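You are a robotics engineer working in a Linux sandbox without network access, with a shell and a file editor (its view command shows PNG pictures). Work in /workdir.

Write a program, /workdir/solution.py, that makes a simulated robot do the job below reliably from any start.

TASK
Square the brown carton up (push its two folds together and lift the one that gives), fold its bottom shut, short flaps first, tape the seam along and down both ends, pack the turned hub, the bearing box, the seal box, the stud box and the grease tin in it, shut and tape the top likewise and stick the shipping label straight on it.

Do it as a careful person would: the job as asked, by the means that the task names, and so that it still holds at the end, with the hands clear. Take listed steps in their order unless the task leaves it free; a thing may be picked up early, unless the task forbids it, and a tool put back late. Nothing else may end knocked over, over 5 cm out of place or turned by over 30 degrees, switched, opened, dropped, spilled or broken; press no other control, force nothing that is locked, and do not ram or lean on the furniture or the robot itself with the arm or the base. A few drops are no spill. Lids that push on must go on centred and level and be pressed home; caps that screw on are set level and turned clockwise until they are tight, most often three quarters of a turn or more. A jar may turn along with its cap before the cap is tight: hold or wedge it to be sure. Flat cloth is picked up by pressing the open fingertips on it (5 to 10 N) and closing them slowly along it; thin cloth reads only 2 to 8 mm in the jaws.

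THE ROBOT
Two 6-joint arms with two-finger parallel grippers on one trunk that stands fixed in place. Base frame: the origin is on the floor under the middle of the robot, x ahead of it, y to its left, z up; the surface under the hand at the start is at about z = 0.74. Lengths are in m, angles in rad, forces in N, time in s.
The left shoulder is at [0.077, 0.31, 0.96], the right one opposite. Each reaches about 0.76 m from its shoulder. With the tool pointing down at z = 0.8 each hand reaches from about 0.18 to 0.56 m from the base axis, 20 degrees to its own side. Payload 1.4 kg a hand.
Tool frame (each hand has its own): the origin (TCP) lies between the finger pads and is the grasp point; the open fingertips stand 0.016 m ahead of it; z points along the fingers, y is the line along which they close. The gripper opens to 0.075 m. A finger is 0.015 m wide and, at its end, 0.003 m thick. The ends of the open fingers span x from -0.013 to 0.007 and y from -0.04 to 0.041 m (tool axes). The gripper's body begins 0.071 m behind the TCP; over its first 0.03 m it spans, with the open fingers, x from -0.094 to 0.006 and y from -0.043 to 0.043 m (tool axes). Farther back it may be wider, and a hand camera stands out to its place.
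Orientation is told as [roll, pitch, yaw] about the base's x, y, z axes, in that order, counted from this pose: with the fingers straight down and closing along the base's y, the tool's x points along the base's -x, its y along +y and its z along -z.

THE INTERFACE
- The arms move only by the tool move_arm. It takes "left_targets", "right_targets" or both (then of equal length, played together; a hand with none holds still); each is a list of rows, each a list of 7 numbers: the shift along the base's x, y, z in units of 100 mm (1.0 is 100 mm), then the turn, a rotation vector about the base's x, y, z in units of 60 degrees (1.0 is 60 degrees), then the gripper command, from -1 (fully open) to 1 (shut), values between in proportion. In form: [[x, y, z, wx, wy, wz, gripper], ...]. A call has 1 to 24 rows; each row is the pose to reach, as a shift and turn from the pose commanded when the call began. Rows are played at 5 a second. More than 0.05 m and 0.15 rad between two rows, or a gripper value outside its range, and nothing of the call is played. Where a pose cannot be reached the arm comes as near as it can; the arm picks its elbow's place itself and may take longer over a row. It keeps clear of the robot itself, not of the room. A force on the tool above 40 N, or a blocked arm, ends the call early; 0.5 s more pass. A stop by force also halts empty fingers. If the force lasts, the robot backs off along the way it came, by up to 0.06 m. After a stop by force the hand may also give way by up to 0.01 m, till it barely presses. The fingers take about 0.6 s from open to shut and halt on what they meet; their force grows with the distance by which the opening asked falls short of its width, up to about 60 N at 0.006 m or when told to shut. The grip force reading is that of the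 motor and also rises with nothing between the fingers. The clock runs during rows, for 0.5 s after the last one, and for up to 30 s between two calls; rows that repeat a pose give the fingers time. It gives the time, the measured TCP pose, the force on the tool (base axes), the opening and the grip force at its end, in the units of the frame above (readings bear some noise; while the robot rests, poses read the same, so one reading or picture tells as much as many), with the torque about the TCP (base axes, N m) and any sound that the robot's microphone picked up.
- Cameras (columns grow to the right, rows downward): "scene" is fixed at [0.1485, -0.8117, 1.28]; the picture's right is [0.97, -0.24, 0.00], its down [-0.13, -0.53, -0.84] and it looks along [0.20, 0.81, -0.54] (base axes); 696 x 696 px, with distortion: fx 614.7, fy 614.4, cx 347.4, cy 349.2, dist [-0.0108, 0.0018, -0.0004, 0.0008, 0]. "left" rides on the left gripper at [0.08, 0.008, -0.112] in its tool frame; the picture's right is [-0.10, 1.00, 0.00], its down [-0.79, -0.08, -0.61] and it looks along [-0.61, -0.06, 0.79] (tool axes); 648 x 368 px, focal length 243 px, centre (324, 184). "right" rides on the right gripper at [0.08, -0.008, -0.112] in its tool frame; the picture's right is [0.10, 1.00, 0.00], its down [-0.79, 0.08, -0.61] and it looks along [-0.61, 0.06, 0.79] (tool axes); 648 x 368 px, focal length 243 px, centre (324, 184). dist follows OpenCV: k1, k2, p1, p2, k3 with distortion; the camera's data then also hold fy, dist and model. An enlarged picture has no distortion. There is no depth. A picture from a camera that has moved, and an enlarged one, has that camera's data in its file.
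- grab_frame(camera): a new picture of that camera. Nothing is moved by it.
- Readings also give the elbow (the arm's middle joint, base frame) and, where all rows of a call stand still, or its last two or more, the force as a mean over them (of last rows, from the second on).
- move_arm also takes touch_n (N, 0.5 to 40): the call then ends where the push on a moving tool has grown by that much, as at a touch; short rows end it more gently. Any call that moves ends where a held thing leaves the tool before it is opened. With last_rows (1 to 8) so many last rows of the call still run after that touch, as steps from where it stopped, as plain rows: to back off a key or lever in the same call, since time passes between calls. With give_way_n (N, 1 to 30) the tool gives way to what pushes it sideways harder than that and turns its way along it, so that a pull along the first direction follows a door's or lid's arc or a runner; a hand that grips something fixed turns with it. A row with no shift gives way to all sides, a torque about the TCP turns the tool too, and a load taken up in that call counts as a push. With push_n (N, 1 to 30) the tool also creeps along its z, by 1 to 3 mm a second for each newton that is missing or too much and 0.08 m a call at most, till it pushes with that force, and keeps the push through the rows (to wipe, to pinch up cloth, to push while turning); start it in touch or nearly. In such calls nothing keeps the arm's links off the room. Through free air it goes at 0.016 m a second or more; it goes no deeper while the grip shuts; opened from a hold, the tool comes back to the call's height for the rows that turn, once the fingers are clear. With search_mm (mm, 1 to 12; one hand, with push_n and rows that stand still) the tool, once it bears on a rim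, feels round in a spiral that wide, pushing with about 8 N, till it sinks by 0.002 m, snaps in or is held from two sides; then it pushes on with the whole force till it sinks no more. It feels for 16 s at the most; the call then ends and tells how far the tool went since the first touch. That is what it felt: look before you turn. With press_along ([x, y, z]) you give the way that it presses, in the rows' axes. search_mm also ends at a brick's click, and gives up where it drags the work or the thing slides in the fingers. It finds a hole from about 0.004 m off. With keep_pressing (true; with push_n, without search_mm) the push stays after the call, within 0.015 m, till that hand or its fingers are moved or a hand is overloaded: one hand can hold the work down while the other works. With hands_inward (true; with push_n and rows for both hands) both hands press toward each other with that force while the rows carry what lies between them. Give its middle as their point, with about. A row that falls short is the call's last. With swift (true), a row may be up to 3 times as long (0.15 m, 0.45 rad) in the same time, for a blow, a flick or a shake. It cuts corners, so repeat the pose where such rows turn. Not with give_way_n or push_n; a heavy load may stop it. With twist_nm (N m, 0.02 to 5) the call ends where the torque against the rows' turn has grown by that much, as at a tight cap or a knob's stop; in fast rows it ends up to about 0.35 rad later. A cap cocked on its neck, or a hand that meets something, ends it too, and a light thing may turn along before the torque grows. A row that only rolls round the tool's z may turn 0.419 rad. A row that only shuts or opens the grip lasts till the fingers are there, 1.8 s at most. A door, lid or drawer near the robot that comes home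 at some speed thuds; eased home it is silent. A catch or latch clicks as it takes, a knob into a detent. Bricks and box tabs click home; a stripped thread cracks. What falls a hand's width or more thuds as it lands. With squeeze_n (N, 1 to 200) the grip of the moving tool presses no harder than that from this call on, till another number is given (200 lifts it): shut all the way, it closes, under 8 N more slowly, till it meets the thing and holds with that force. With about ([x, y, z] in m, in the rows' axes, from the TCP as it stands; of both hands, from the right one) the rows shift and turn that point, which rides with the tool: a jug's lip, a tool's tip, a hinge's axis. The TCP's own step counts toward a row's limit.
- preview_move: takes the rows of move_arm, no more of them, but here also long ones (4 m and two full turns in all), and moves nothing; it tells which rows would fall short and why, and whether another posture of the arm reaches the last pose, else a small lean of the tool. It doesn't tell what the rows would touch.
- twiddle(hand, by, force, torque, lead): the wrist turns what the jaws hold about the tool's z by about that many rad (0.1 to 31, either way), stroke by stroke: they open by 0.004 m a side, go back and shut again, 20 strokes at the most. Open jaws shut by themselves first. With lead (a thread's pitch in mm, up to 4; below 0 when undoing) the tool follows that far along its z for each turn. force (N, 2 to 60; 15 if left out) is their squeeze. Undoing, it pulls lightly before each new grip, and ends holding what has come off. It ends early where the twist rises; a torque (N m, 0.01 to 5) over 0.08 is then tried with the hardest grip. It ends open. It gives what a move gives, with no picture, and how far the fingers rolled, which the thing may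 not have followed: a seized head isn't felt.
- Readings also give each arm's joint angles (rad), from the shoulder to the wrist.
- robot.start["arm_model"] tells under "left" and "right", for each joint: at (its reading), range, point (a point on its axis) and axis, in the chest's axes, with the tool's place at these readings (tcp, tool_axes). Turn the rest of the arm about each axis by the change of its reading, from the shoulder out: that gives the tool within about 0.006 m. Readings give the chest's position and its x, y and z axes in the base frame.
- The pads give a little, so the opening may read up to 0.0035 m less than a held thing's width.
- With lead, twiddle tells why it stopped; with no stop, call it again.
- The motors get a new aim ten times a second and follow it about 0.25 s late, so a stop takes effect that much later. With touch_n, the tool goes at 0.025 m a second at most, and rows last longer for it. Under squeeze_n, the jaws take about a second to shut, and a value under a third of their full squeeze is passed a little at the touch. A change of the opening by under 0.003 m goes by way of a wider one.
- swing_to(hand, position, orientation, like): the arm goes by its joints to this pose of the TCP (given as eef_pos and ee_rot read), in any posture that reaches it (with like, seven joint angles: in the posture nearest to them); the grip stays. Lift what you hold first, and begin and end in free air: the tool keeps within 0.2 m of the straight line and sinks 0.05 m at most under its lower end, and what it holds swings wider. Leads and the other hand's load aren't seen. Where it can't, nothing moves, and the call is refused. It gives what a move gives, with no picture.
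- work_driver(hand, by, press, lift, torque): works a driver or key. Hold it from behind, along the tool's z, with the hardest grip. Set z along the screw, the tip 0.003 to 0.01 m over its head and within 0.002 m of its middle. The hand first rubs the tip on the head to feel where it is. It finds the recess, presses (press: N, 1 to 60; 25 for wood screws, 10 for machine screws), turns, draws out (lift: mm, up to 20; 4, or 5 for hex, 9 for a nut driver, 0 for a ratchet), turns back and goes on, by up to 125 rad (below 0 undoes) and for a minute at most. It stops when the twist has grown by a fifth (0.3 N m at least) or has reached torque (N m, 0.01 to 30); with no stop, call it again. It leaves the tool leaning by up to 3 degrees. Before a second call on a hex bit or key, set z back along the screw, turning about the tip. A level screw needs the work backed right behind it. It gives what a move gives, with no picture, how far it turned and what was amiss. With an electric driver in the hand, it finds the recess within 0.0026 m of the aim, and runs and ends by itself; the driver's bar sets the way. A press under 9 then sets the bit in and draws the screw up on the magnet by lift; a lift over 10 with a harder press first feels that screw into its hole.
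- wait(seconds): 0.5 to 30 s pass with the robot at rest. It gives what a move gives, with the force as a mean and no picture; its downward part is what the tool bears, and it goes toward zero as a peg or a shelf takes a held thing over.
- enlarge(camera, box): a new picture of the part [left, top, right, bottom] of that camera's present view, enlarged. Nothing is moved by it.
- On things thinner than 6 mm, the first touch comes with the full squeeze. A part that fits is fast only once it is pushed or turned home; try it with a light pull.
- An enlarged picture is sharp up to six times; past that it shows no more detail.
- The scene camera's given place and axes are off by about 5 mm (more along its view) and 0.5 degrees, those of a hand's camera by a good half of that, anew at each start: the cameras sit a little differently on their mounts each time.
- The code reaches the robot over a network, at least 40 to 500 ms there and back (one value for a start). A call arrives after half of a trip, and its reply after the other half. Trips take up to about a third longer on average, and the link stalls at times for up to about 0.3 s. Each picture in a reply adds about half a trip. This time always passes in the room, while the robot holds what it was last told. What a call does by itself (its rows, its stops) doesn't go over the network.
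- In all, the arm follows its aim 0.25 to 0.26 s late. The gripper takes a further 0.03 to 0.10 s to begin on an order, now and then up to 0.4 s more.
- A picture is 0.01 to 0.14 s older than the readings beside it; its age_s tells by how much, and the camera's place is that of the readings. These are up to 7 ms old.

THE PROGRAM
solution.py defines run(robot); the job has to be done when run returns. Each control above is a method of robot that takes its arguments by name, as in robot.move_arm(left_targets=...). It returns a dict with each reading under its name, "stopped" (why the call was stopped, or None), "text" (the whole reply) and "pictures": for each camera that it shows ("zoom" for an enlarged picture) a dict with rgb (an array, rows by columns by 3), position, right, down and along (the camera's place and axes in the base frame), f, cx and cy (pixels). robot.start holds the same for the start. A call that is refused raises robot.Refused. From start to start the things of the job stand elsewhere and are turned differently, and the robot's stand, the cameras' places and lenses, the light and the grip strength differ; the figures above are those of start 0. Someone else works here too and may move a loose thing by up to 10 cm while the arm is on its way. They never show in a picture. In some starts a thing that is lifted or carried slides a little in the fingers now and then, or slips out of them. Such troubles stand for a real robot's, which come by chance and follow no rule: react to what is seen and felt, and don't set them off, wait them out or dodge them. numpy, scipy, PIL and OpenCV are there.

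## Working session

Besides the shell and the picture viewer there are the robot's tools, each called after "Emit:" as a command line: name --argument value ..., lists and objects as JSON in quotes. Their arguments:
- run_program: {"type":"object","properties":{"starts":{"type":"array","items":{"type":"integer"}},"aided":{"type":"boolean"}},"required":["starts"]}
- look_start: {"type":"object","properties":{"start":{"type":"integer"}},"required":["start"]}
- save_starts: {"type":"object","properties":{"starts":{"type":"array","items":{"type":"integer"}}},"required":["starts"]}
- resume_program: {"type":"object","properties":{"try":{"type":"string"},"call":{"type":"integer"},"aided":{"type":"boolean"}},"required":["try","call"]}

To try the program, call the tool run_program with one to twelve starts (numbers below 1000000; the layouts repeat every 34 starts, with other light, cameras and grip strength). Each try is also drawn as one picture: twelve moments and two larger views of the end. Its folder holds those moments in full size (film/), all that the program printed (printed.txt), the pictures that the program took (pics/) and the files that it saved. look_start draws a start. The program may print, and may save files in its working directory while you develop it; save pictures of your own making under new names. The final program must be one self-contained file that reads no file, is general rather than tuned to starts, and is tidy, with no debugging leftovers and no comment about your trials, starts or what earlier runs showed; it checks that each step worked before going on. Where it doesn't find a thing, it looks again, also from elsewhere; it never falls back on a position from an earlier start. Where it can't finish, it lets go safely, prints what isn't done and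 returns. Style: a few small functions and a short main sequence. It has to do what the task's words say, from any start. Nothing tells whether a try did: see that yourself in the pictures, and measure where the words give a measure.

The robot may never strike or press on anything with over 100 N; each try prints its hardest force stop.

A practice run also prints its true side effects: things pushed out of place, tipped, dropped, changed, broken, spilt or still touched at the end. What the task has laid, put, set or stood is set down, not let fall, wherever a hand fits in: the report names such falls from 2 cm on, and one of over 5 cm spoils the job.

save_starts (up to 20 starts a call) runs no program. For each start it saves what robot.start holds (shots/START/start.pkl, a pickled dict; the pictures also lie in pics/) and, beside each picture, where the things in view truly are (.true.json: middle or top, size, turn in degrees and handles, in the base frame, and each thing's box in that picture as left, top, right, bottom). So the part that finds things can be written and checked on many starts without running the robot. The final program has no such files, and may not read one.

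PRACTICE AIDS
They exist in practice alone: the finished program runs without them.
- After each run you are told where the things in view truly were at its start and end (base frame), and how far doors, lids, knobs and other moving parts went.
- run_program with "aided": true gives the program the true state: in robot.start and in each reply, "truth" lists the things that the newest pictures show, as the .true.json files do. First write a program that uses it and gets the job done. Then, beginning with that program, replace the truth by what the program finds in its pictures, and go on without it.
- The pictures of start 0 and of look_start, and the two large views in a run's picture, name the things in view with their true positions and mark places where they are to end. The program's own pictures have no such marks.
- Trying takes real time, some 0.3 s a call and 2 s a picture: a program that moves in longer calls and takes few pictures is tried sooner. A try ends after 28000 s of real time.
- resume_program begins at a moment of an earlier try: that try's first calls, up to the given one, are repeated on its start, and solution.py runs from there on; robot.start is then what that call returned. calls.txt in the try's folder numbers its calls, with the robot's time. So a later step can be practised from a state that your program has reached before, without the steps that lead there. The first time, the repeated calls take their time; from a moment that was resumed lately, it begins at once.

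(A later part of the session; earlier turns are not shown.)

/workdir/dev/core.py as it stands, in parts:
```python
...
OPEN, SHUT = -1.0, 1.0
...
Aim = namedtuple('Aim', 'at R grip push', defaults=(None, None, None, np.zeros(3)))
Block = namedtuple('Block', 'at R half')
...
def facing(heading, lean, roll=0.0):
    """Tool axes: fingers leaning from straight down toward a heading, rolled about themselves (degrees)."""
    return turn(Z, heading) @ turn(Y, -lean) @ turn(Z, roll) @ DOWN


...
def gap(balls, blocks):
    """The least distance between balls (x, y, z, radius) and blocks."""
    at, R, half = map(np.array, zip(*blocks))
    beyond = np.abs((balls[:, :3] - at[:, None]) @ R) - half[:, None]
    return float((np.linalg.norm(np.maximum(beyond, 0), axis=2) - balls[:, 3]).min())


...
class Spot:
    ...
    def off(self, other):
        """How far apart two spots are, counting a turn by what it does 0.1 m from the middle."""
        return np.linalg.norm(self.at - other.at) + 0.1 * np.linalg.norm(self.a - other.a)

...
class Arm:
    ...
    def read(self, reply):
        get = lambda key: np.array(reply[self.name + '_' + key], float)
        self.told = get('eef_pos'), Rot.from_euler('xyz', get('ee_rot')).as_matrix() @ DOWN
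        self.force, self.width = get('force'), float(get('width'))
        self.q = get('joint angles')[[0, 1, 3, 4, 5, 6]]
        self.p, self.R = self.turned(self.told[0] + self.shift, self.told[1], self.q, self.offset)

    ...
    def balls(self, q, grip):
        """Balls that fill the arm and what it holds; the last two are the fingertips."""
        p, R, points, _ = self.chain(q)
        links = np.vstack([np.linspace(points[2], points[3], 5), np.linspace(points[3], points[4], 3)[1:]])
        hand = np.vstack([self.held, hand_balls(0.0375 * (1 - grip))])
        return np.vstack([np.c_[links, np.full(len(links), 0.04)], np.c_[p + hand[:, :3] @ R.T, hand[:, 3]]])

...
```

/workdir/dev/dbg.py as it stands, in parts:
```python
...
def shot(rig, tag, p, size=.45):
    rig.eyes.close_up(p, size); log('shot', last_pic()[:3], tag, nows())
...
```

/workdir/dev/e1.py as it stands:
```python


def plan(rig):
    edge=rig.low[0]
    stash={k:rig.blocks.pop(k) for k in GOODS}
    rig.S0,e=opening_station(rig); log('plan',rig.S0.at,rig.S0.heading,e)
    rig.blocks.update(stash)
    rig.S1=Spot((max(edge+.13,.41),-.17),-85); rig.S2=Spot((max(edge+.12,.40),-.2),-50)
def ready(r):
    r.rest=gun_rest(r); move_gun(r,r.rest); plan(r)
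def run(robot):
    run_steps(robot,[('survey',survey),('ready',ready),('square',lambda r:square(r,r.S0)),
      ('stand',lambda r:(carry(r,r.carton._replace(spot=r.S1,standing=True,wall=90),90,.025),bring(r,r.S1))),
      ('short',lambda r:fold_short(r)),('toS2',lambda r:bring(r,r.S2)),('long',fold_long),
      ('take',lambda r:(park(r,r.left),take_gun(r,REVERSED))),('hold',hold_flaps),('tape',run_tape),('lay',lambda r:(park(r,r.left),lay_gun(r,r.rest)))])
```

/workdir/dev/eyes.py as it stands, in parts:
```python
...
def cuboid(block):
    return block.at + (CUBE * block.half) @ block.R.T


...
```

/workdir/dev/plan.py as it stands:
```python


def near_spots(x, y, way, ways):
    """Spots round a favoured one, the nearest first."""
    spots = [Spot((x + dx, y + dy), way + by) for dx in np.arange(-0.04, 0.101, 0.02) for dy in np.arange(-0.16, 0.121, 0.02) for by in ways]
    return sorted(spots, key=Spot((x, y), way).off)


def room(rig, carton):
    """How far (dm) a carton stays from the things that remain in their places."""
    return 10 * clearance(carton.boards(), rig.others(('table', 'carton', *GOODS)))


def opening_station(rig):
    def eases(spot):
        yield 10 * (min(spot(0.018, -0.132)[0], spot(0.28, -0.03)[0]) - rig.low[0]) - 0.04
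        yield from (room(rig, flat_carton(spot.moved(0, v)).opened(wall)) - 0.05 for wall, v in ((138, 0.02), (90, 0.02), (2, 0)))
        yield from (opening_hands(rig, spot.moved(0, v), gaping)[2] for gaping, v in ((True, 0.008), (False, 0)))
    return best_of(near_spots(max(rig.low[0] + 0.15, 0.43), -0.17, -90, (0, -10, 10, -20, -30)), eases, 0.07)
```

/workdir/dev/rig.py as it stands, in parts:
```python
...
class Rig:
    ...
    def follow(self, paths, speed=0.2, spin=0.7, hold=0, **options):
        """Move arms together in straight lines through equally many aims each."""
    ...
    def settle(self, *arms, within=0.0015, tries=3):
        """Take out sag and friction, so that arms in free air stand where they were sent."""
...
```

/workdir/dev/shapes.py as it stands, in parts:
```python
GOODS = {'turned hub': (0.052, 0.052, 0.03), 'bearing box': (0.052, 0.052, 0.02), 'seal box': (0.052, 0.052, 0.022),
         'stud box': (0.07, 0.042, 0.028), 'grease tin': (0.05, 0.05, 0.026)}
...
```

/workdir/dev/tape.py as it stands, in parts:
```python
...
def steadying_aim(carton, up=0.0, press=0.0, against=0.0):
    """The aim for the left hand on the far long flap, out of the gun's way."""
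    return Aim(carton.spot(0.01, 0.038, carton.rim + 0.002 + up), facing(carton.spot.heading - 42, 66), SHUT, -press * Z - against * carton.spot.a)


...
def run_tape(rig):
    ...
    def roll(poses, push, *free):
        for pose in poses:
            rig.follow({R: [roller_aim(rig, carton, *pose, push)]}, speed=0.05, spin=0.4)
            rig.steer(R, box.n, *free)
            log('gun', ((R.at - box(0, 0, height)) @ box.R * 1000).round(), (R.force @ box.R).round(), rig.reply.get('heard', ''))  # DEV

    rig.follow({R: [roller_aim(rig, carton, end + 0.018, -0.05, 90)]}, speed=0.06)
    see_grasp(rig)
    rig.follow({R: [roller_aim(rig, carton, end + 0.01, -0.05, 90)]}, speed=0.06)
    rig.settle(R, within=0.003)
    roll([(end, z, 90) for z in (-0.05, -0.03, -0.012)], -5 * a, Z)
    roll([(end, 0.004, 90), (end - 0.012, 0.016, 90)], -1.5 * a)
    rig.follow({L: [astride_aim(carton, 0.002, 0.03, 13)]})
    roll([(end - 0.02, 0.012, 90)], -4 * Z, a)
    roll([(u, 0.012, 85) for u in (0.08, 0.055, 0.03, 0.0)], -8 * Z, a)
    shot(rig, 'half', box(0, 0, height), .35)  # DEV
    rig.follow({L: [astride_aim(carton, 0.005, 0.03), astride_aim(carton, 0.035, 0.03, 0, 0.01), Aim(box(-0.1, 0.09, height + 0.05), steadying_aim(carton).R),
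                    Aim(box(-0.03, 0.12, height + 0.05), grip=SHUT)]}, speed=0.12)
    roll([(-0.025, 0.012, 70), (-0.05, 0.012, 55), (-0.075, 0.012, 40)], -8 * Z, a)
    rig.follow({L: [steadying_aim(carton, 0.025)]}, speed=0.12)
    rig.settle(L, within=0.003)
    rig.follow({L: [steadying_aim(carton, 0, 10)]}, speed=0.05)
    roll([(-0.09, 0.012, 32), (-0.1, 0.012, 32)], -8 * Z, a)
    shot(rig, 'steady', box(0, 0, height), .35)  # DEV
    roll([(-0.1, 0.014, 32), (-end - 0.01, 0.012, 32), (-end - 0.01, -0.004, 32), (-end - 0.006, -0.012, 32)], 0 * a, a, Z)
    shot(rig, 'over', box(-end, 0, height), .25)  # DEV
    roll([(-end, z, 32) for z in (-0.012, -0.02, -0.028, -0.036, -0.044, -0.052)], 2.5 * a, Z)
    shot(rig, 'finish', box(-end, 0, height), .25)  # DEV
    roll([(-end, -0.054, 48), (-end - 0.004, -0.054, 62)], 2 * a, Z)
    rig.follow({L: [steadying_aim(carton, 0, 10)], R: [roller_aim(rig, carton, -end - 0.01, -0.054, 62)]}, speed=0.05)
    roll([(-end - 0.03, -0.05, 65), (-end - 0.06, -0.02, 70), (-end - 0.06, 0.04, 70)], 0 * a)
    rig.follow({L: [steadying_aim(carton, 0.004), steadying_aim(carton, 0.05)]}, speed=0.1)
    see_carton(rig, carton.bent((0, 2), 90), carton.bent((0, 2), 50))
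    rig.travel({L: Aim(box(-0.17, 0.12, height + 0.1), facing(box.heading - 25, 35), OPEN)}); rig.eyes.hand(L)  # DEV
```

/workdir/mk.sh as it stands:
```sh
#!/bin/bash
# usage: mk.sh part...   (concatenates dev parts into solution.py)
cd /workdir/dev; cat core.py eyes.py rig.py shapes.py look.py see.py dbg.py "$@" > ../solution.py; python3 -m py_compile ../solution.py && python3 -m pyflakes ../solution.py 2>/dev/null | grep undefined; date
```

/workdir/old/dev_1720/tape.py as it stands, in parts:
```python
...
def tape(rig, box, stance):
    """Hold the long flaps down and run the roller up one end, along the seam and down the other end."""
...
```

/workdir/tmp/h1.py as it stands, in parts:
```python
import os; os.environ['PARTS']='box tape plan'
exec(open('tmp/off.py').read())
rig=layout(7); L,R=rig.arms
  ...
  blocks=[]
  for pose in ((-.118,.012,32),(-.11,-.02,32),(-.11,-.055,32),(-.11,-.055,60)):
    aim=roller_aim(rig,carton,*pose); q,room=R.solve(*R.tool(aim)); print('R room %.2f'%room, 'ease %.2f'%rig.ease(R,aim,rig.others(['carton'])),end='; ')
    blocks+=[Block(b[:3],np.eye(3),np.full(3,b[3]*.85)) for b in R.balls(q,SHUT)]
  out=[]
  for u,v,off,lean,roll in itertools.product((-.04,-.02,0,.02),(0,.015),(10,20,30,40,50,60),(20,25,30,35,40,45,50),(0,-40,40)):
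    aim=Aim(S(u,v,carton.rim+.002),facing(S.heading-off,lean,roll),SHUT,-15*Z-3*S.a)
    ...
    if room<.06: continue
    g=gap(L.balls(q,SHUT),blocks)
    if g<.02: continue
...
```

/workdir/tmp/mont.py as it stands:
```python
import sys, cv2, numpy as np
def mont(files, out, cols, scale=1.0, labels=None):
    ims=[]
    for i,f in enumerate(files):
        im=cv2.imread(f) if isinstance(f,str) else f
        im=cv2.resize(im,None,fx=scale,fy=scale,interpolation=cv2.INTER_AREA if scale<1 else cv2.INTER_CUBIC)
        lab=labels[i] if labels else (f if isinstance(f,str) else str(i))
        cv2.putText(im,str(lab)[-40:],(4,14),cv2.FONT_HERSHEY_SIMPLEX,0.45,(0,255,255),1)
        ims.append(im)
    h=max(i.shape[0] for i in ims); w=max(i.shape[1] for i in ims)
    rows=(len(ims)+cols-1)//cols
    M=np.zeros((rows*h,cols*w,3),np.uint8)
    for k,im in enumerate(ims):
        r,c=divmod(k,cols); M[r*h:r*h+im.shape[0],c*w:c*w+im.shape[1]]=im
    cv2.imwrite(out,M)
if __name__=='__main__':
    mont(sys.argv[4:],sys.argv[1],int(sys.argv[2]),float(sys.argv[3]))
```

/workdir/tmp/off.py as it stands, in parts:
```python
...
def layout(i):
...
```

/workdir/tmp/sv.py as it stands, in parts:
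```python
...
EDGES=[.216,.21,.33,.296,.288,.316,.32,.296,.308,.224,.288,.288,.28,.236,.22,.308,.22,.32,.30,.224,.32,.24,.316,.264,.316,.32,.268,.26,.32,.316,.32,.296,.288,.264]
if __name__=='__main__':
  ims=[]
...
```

```bash
cd /workdir; python3 - <<'E'
s=open('tmp/h1.py').read()
s=s.replace("blocks+=[Block(b[:3],np.eye(3),np.full(3,b[3]*.85)) for b in R.balls(q,SHUT)]","blocks+=list(R.balls(q,SHUT))")
s=s.replace("g=gap(L.balls(q,SHUT),blocks)","B=L.balls(q,SHUT); O=np.array(blocks); g=(np.linalg.norm(B[:,None,:3]-O[:,:3],axis=2)-B[:,None,3]-O[:,3]).min()")
s=s.replace("(20,25,30,35,40,45,50),(0,-40,40)","(25,30,35,40,45,50,55,60,65),(0,-45,45,90,-90)").replace("(10,20,30,40,50,60)","(20,30,40,50,60)").replace("(0,.015)","(0,.02)").replace("(-.11,-.055,60)","(-.11,-.055,50)").replace("g<.02","g<.015").replace("[:10]","[:8]")
open('tmp/h1.py','w').write(s)
E
python3 tmp/h1.py
```

```text
R room 0.48 ease 0.48; R room 0.47 ease 0.47; R room 0.39 ease 0.39; R room 0.43 ease 0.43; 
(100, 19, -0.04, 0.02, 60, 50, 45, 0.23, 24, 0.29)
(102, 18, -0.04, 0.02, 60, 50, 90, 0.22, 17, 0.28)
(103, 19, -0.04, 0.02, 60, 55, 45, 0.42, 29, 0.48)
(104, 17, -0.04, 0.02, 60, 65, 90, 0.5, 32, 0.69)
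(104, 18, -0.04, 0.02, 60, 55, 90, 0.4, 22, 0.46)
(105, 17, -0.04, 0.02, 60, 60, 90, 0.53, 27, 0.59)
(105, 19, -0.04, 0.02, 60, 60, 45, 0.56, 31, 0.63)
(105, 19, -0.04, 0.02, 60, 65, 45, 0.52, 34, 0.68)
ref 118 22
ref 115 22
ref 103 18
R room 0.59 ease 0.59; R room 0.61 ease 0.61; R room 0.54 ease 0.54; R room 0.56 ease 0.56; 
(86, 17, -0.04, 0.02, 60, 40, 45, 0.36, 17, 0.3)
(90, 17, -0.04, 0.02, 60, 45, 45, 0.51, 20, 0.42)
(91, 18, -0.02, 0.02, 50, 35, 45, 0.21, 21, 0.26)
(92, 17, -0.02, 0.02, 60, 45, 45, 0.23, 31, 0.29)
(93, 18, -0.04, 0.02, 60, 50, 45, 0.62, 24, 0.53)
(94, 17, -0.04, 0.02, 60, 50, 90, 0.61, 17, 0.56)
(94, 18, -0.02, 0, 60, 45, 45, 0.31, 18, 0.36)
(95, 18, -0.04, 0.02, 60, 55, 45, 0.65, 29, 0.65)
ref 112 22
ref 106 21
ref 94 17
```

```bash
cd /workdir; python3 - <<'E'
s=open('/workdir/dev/tape.py').read()
s=s.replace("Aim(carton.spot(0.01, 0.038, carton.rim + 0.002 + up), facing(carton.spot.heading - 42, 66), SHUT","Aim(carton.spot(-0.035, 0.018, carton.rim + 0.002 + up), facing(carton.spot.heading - 60, 60, 45), SHUT")
a=s.index("    rig.follow({L: [steadying_aim(carton, 0.025)]}")
b=s.index("    shot(rig, 'finish'")
s=s[:a]+"""    roll([(-0.09, 0.012, 32), (-0.1, 0.012, 32)], -8 * Z, a)
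    roll([(-0.1, 0.014, 32), (-end - 0.01, 0.012, 32)], 0 * a, a, Z)
    rig.follow({L: [steadying_aim(carton, 0.025)]}, speed=0.12)
    rig.settle(L, within=0.003)
    rig.follow({L: [steadying_aim(carton, 0, 15)]}, speed=0.05)
    shot(rig, 'steady', box(0, 0, height), .35)  # DEV
    roll([(-end - 0.01, -0.004, 32), (-end - 0.006, -0.014, 32)], 0 * a, a, Z)
    roll([(-end, -0.014, 32)], 1.5 * a, Z)
    roll([(-end, -0.015, 32)], 3 * a, Z)
    rig.follow({L: [steadying_aim(carton, 0, 15, 3)]}, speed=0.05)
    for force, z in ((4, -.017), (5, -.02), (6, -.025), (7, -.033), (7, -.042), (7, -.052)):
        roll([(-end, z, 32)], force * a, Z)
"""+s[b:]
s=s.replace("-0.054, 62)], 2 * a, Z)","-0.054, 58)], 4 * a, Z)").replace("steadying_aim(carton, 0, 10)","steadying_aim(carton, 0, 15)")
open('/workdir/dev/tape.py','w').write(s)
E
./mk.sh box.py tape.py plan.py e1.py
```

```text
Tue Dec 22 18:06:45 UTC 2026
```

Emit:
resume_program --try "050_start41" --call 238 --aided true

```text
start 41: the program ran to its end; ended at 520 s after 68 calls; force stops 0; side effects: none; picture: runs/055_start41/film.png
truly, at the start (base frame, m): brown carton middle [0.45, -0.125, 0.742], turned -90.0 degrees; turned hub middle [0.49, 0.199, 0.755], turned 74.0 degrees; brown carton inside top [0.41, -0.125, 0.818], turned -90.0 degrees; bearing box middle [0.346, 0.024, 0.75], turned 169.0 degrees; seal box middle [0.321, 0.172, 0.751], turned 34.0 degrees; stud box middle [0.478, 0.04, 0.754], turned -144.0 degrees; grease tin middle [0.338, 0.253, 0.753], turned -25.0 degrees; shipping label middle [0.568, 0.11, 0.815], turned -90.0 degrees; brown carton left bottom flap middle [0.37, -0.095, 0.748], turned to 0.0 degrees (shut 90.0, open 0.0); brown carton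 front bottom flap middle [0.366, -0.125, 0.742], turned to 0.0 degrees (shut 90.0, open 0.0); brown carton back bottom flap middle [0.366, -0.275, 0.751], turned to 0.0 degrees (shut 90.0, open 0.0); brown carton left wall middle [0.45, -0.095, 0.748], turned to 2.0 degrees (shut 90.0, open 0.0); brown carton right bottom flap middle [0.37, -0.305, 0.744], turned to -0.0 degrees (shut 90.0, open 0.0); brown carton back wall middle [0.45, -0.275, 0.751], turned to 178.0 degrees (shut 90.0, open 0.0); brown carton right wall middle [0.45, -0.305, 0.744], turned to 2.0 degrees (shut 90.0, open 0.0); brown carton left top flap middle [0.53, -0.095, 0.748], turned to 0.0 degrees (shut 90.0, open 0.0)
truly, at the end (base frame, m): brown carton middle [0.339, -0.253, 0.861], turned -48.0 degrees; brown carton inside top [0.395, -0.201, 0.901], turned -48.0 degrees; bearing box middle [0.346, 0.024, 0.75], turned 169.0 degrees; seal box middle [0.321, 0.172, 0.751], turned 34.0 degrees; grease tin middle [0.338, 0.253, 0.753], turned -25.0 degrees; red tape gun middle [0.376, -0.697, 0.769], turned 19.0 degrees
truly, parts that move: brown carton left bottom flap turns from 90 (shut) to 0 (open) degrees: 0 at the start, 0 to 90 on the way, 90 at the end; brown carton front bottom flap turns from 90 (shut) to 0 (open) degrees: 0 at the start, 0 to 90.3 on the way, 90.2 at the end; brown carton back bottom flap turns from 90 (shut) to 0 (open) degrees: 0 at the start, 0 to 90.3 on the way, 90.3 at the end; brown carton left wall turns from 90 (shut) to 0 (open) degrees: 2 at the start, 2 to 88.3 on the way, 88.3 at the end; brown carton right bottom flap turns from 90 (shut) to 0 (open) degrees: -0 at the start, -0 to 90 on the way, 90 at the end; brown carton back wall turns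 from 90 (shut) to 0 (open) degrees: 178 at the start, 91.7 to 178 on the way, 91.7 at the end; brown carton right wall turns from 90 (shut) to 0 (open) degrees: 2 at the start, 2 to 88.3 on the way, 88.3 at the end; brown carton left top flap turns from 90 (shut) to 0 (open) degrees: 0 at the start, 0 to 0 on the way, 0 at the end
```

```bash
cd /workdir; d=$(ls -d runs/* | tail -1); grep -B12 -A44 "shot .* steady" $d/trace.txt | grep -E "^(gun|L|note|##|shot)" | cut -c1-130; ls $d/pics | grep png | tail -8 | tr '\n' ' '
```

```text
gun [-76.   4.   9.] [1. 1. 1.] rip, rip
gun [-94.   6.   8.] [1. 0. 1.] rip
gun [-101.    3.    8.] [ 1. -1.  2.] 
gun [-96.   1.  21.] [ 1.  0. -3.] 
gun [-125.    0.   17.] [ 1. -0. -3.] 
L t455 at 388,-166,932 e 0,0,-3 d 0,0,0 F -3,2,0 w0.3 c9/2 
L t459 at 387,-162,910 e -1,4,1 d 2,1,1 F -1,1,16 w0.3 c96/14 
shot 309 steady bbf=90 fbf=90 lbf=90 lw=88 rbf=90
gun [-128.    1.   -1.] [ 2. -2. -4.] 
gun [-127.    0.  -13.] [-0. -1. -3.] 
gun [-119.   -3.  -14.] [-4.  0. -3.] 
gun [-118.   -1.  -13.] [-4. -0. -4.] 
L t465 at 385,-163,910 e -4,3,1 d 1,2,0 F 3,0,17 w0.3 c101/17 
gun [-117.    1.  -17.] [-4.  1. -7.] rip
gun [-117.    1.  -18.] [-6.  0. -2.] 
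gun [-116.    0.  -25.] [-7.  1. -4.] rip
gun [-116.    0.  -33.] [-7.  0. -2.] 
gun [-116.    1.  -41.] [-8. -0. -2.] rip
gun [-116.    0.  -53.] [-7. -1. -3.] 
shot 321 finish bbf=90 fbf=90 ftf=2 lbf=90 lw=88 rbf=90
gun [-116.    2.  -57.] [-5. -1. -3.] snap
gun [-120.    2.  -54.] [-5. -1. -5.] 
L t477 at 386,-163,910 e -2,3,1 d 1,2,1 F -2,1,16 w0.3 c96/15 
gun [-147.   -0.  -53.] [ 1. -2. -6.] 
gun [-176.    0.  -23.] [ 1.  0. -5.] 
gun [-179.    0.   38.] [ 1.  0. -7.] 
L t485 at 388,-166,957 e 0,0,-2 d 0,0,0 F -2,0,0 w0.3 c8/2 
## 332 0.398,-0.205,-48 w88 [87 87 88 89] err 0,3,-0 bbf=90 fbf=90 lbf=90 lw=88 rbf=90
L t493 at 372,6,1010 e -2,4,1 d 0,0,0 F 0,0,0 w75.0 c9/3 
L t497 at 360,361,1021 e 0,1,1 d 0,0,-1 F -1,0,-1 w75.0 c3/4 
309_zoom.png 321_zoom.png 330_zoom.png 331_left.png 332_right.png 334_left.png 348_zoom.png 349_right.png 
```

```bash
cd /workdir; python3 - <<'E'
from PIL import Image
im=Image.open('/workdir/runs/055_start41/pics/334_left.png').crop((190,0,400,190)).resize((735,665),Image.LANCZOS); im.save('/workdir/tmp/a.png')
E
python3 tmp/mont.py tmp/m1.png 2 0.7 tmp/a.png runs/055_start41/pics/309_zoom.png
```

```text
(no output)
```

View /workdir/tmp/m1.png

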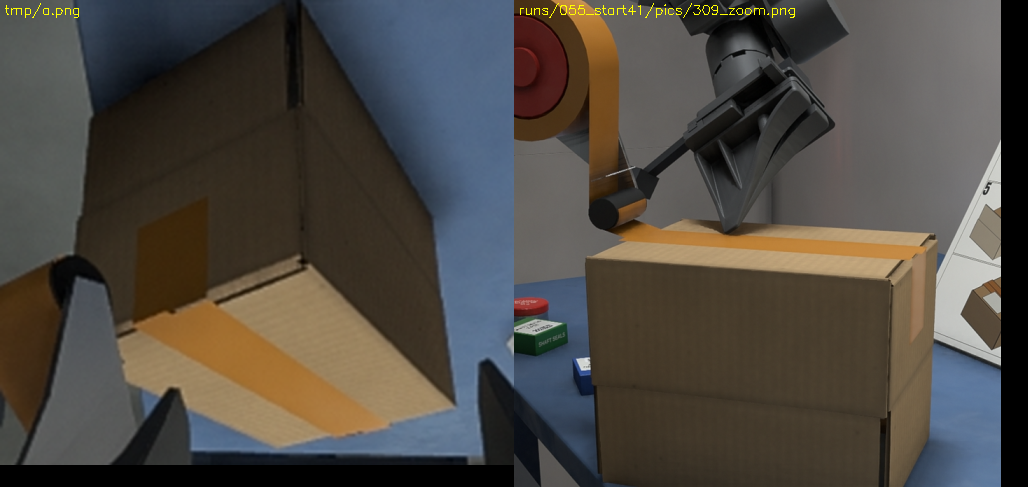

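```bash
cd /workdir; python3 - <<'E'
s=open('/workdir/dev/tape.py').read()
a=s.index("    roll([(-end, -0.014, 32)], 1.5 * a, Z)")
b=s.index("    shot(rig, 'finish'")
s=s[:a]+"""    roll([(-end, -0.014, 32)], 3 * a, Z)
    rig.follow({L: [steadying_aim(carton, 0, 15, 3)]}, speed=0.05)
    roll([(-end, z, 32) for z in (-0.016, -0.028, -0.04, -0.052)], 6.5 * a, Z)
"""+s[b:]
s=s.replace("(-0.05, -0.03, -0.012)], -5 * a, Z)","(-0.05, -0.03, -0.012)], -6 * a, Z)")
open('/workdir/dev/tape.py','w').write(s)
E
cat > tmp/map.py <<'E'
import os; os.environ['PARTS']='box tape plan'
exec(open('tmp/off.py').read())
def draw(rigs,out,extra=lambda i,rig,poly:None,S=290,cols=6):
    H,W=int(.62*S),int(1.15*S); ims=[]
    for i,rig in rigs:
        im=np.full((H,W,3),255,np.uint8); px=lambda p:(int((.45-p[1])*S),int((.8-p[0])*S))
        def poly(b,c,t=1): cv2.polylines(im,[np.array([px(p) for p in cuboid(b)[[0,2,6,4]]])],True,c,t) if t>0 else cv2.fillPoly(im,[np.array([px(p) for p in cuboid(b)[[0,2,6,4]]])],c)
        for x in (rig.low[0],rig.high[0]): cv2.line(im,px((x,1)),px((x,-1)),(150,150,150))
        for y in (.3,-.3): cv2.circle(im,px((.06,y)),int(.49*S),(220,220,220))
        cs={'stud box':(0,200,220),'seal box':(0,160,0),'bearing box':(255,0,0),'grease tin':(0,0,255),'turned hub':(90,90,90),'carton':(30,100,170),'feeder':(0,0,0),'label':(0,0,0),'roll':(200,0,200),'handle':(200,0,200)}
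        for k,c in cs.items():
            if k in rig.blocks: poly(rig.blocks[k],c,-1 if k in GOODS else 1)
        extra(i,rig,poly)
        cv2.putText(im,str(i),(3,14),0,.5,(0,0,0)); cv2.rectangle(im,(0,0),(W-1,H-1),(0,0,0)); ims.append(im)
    while len(ims)%cols: ims.append(ims[0]*0+255)
    cv2.imwrite(out,np.vstack([np.hstack(ims[k:k+cols]) for k in range(0,len(ims),cols)]))
if __name__=='__main__':
    draw([(i,layout(i)) for i in range(34)],'tmp/m1.png')
E
python3 tmp/map.py
```

```text
(no output)
```

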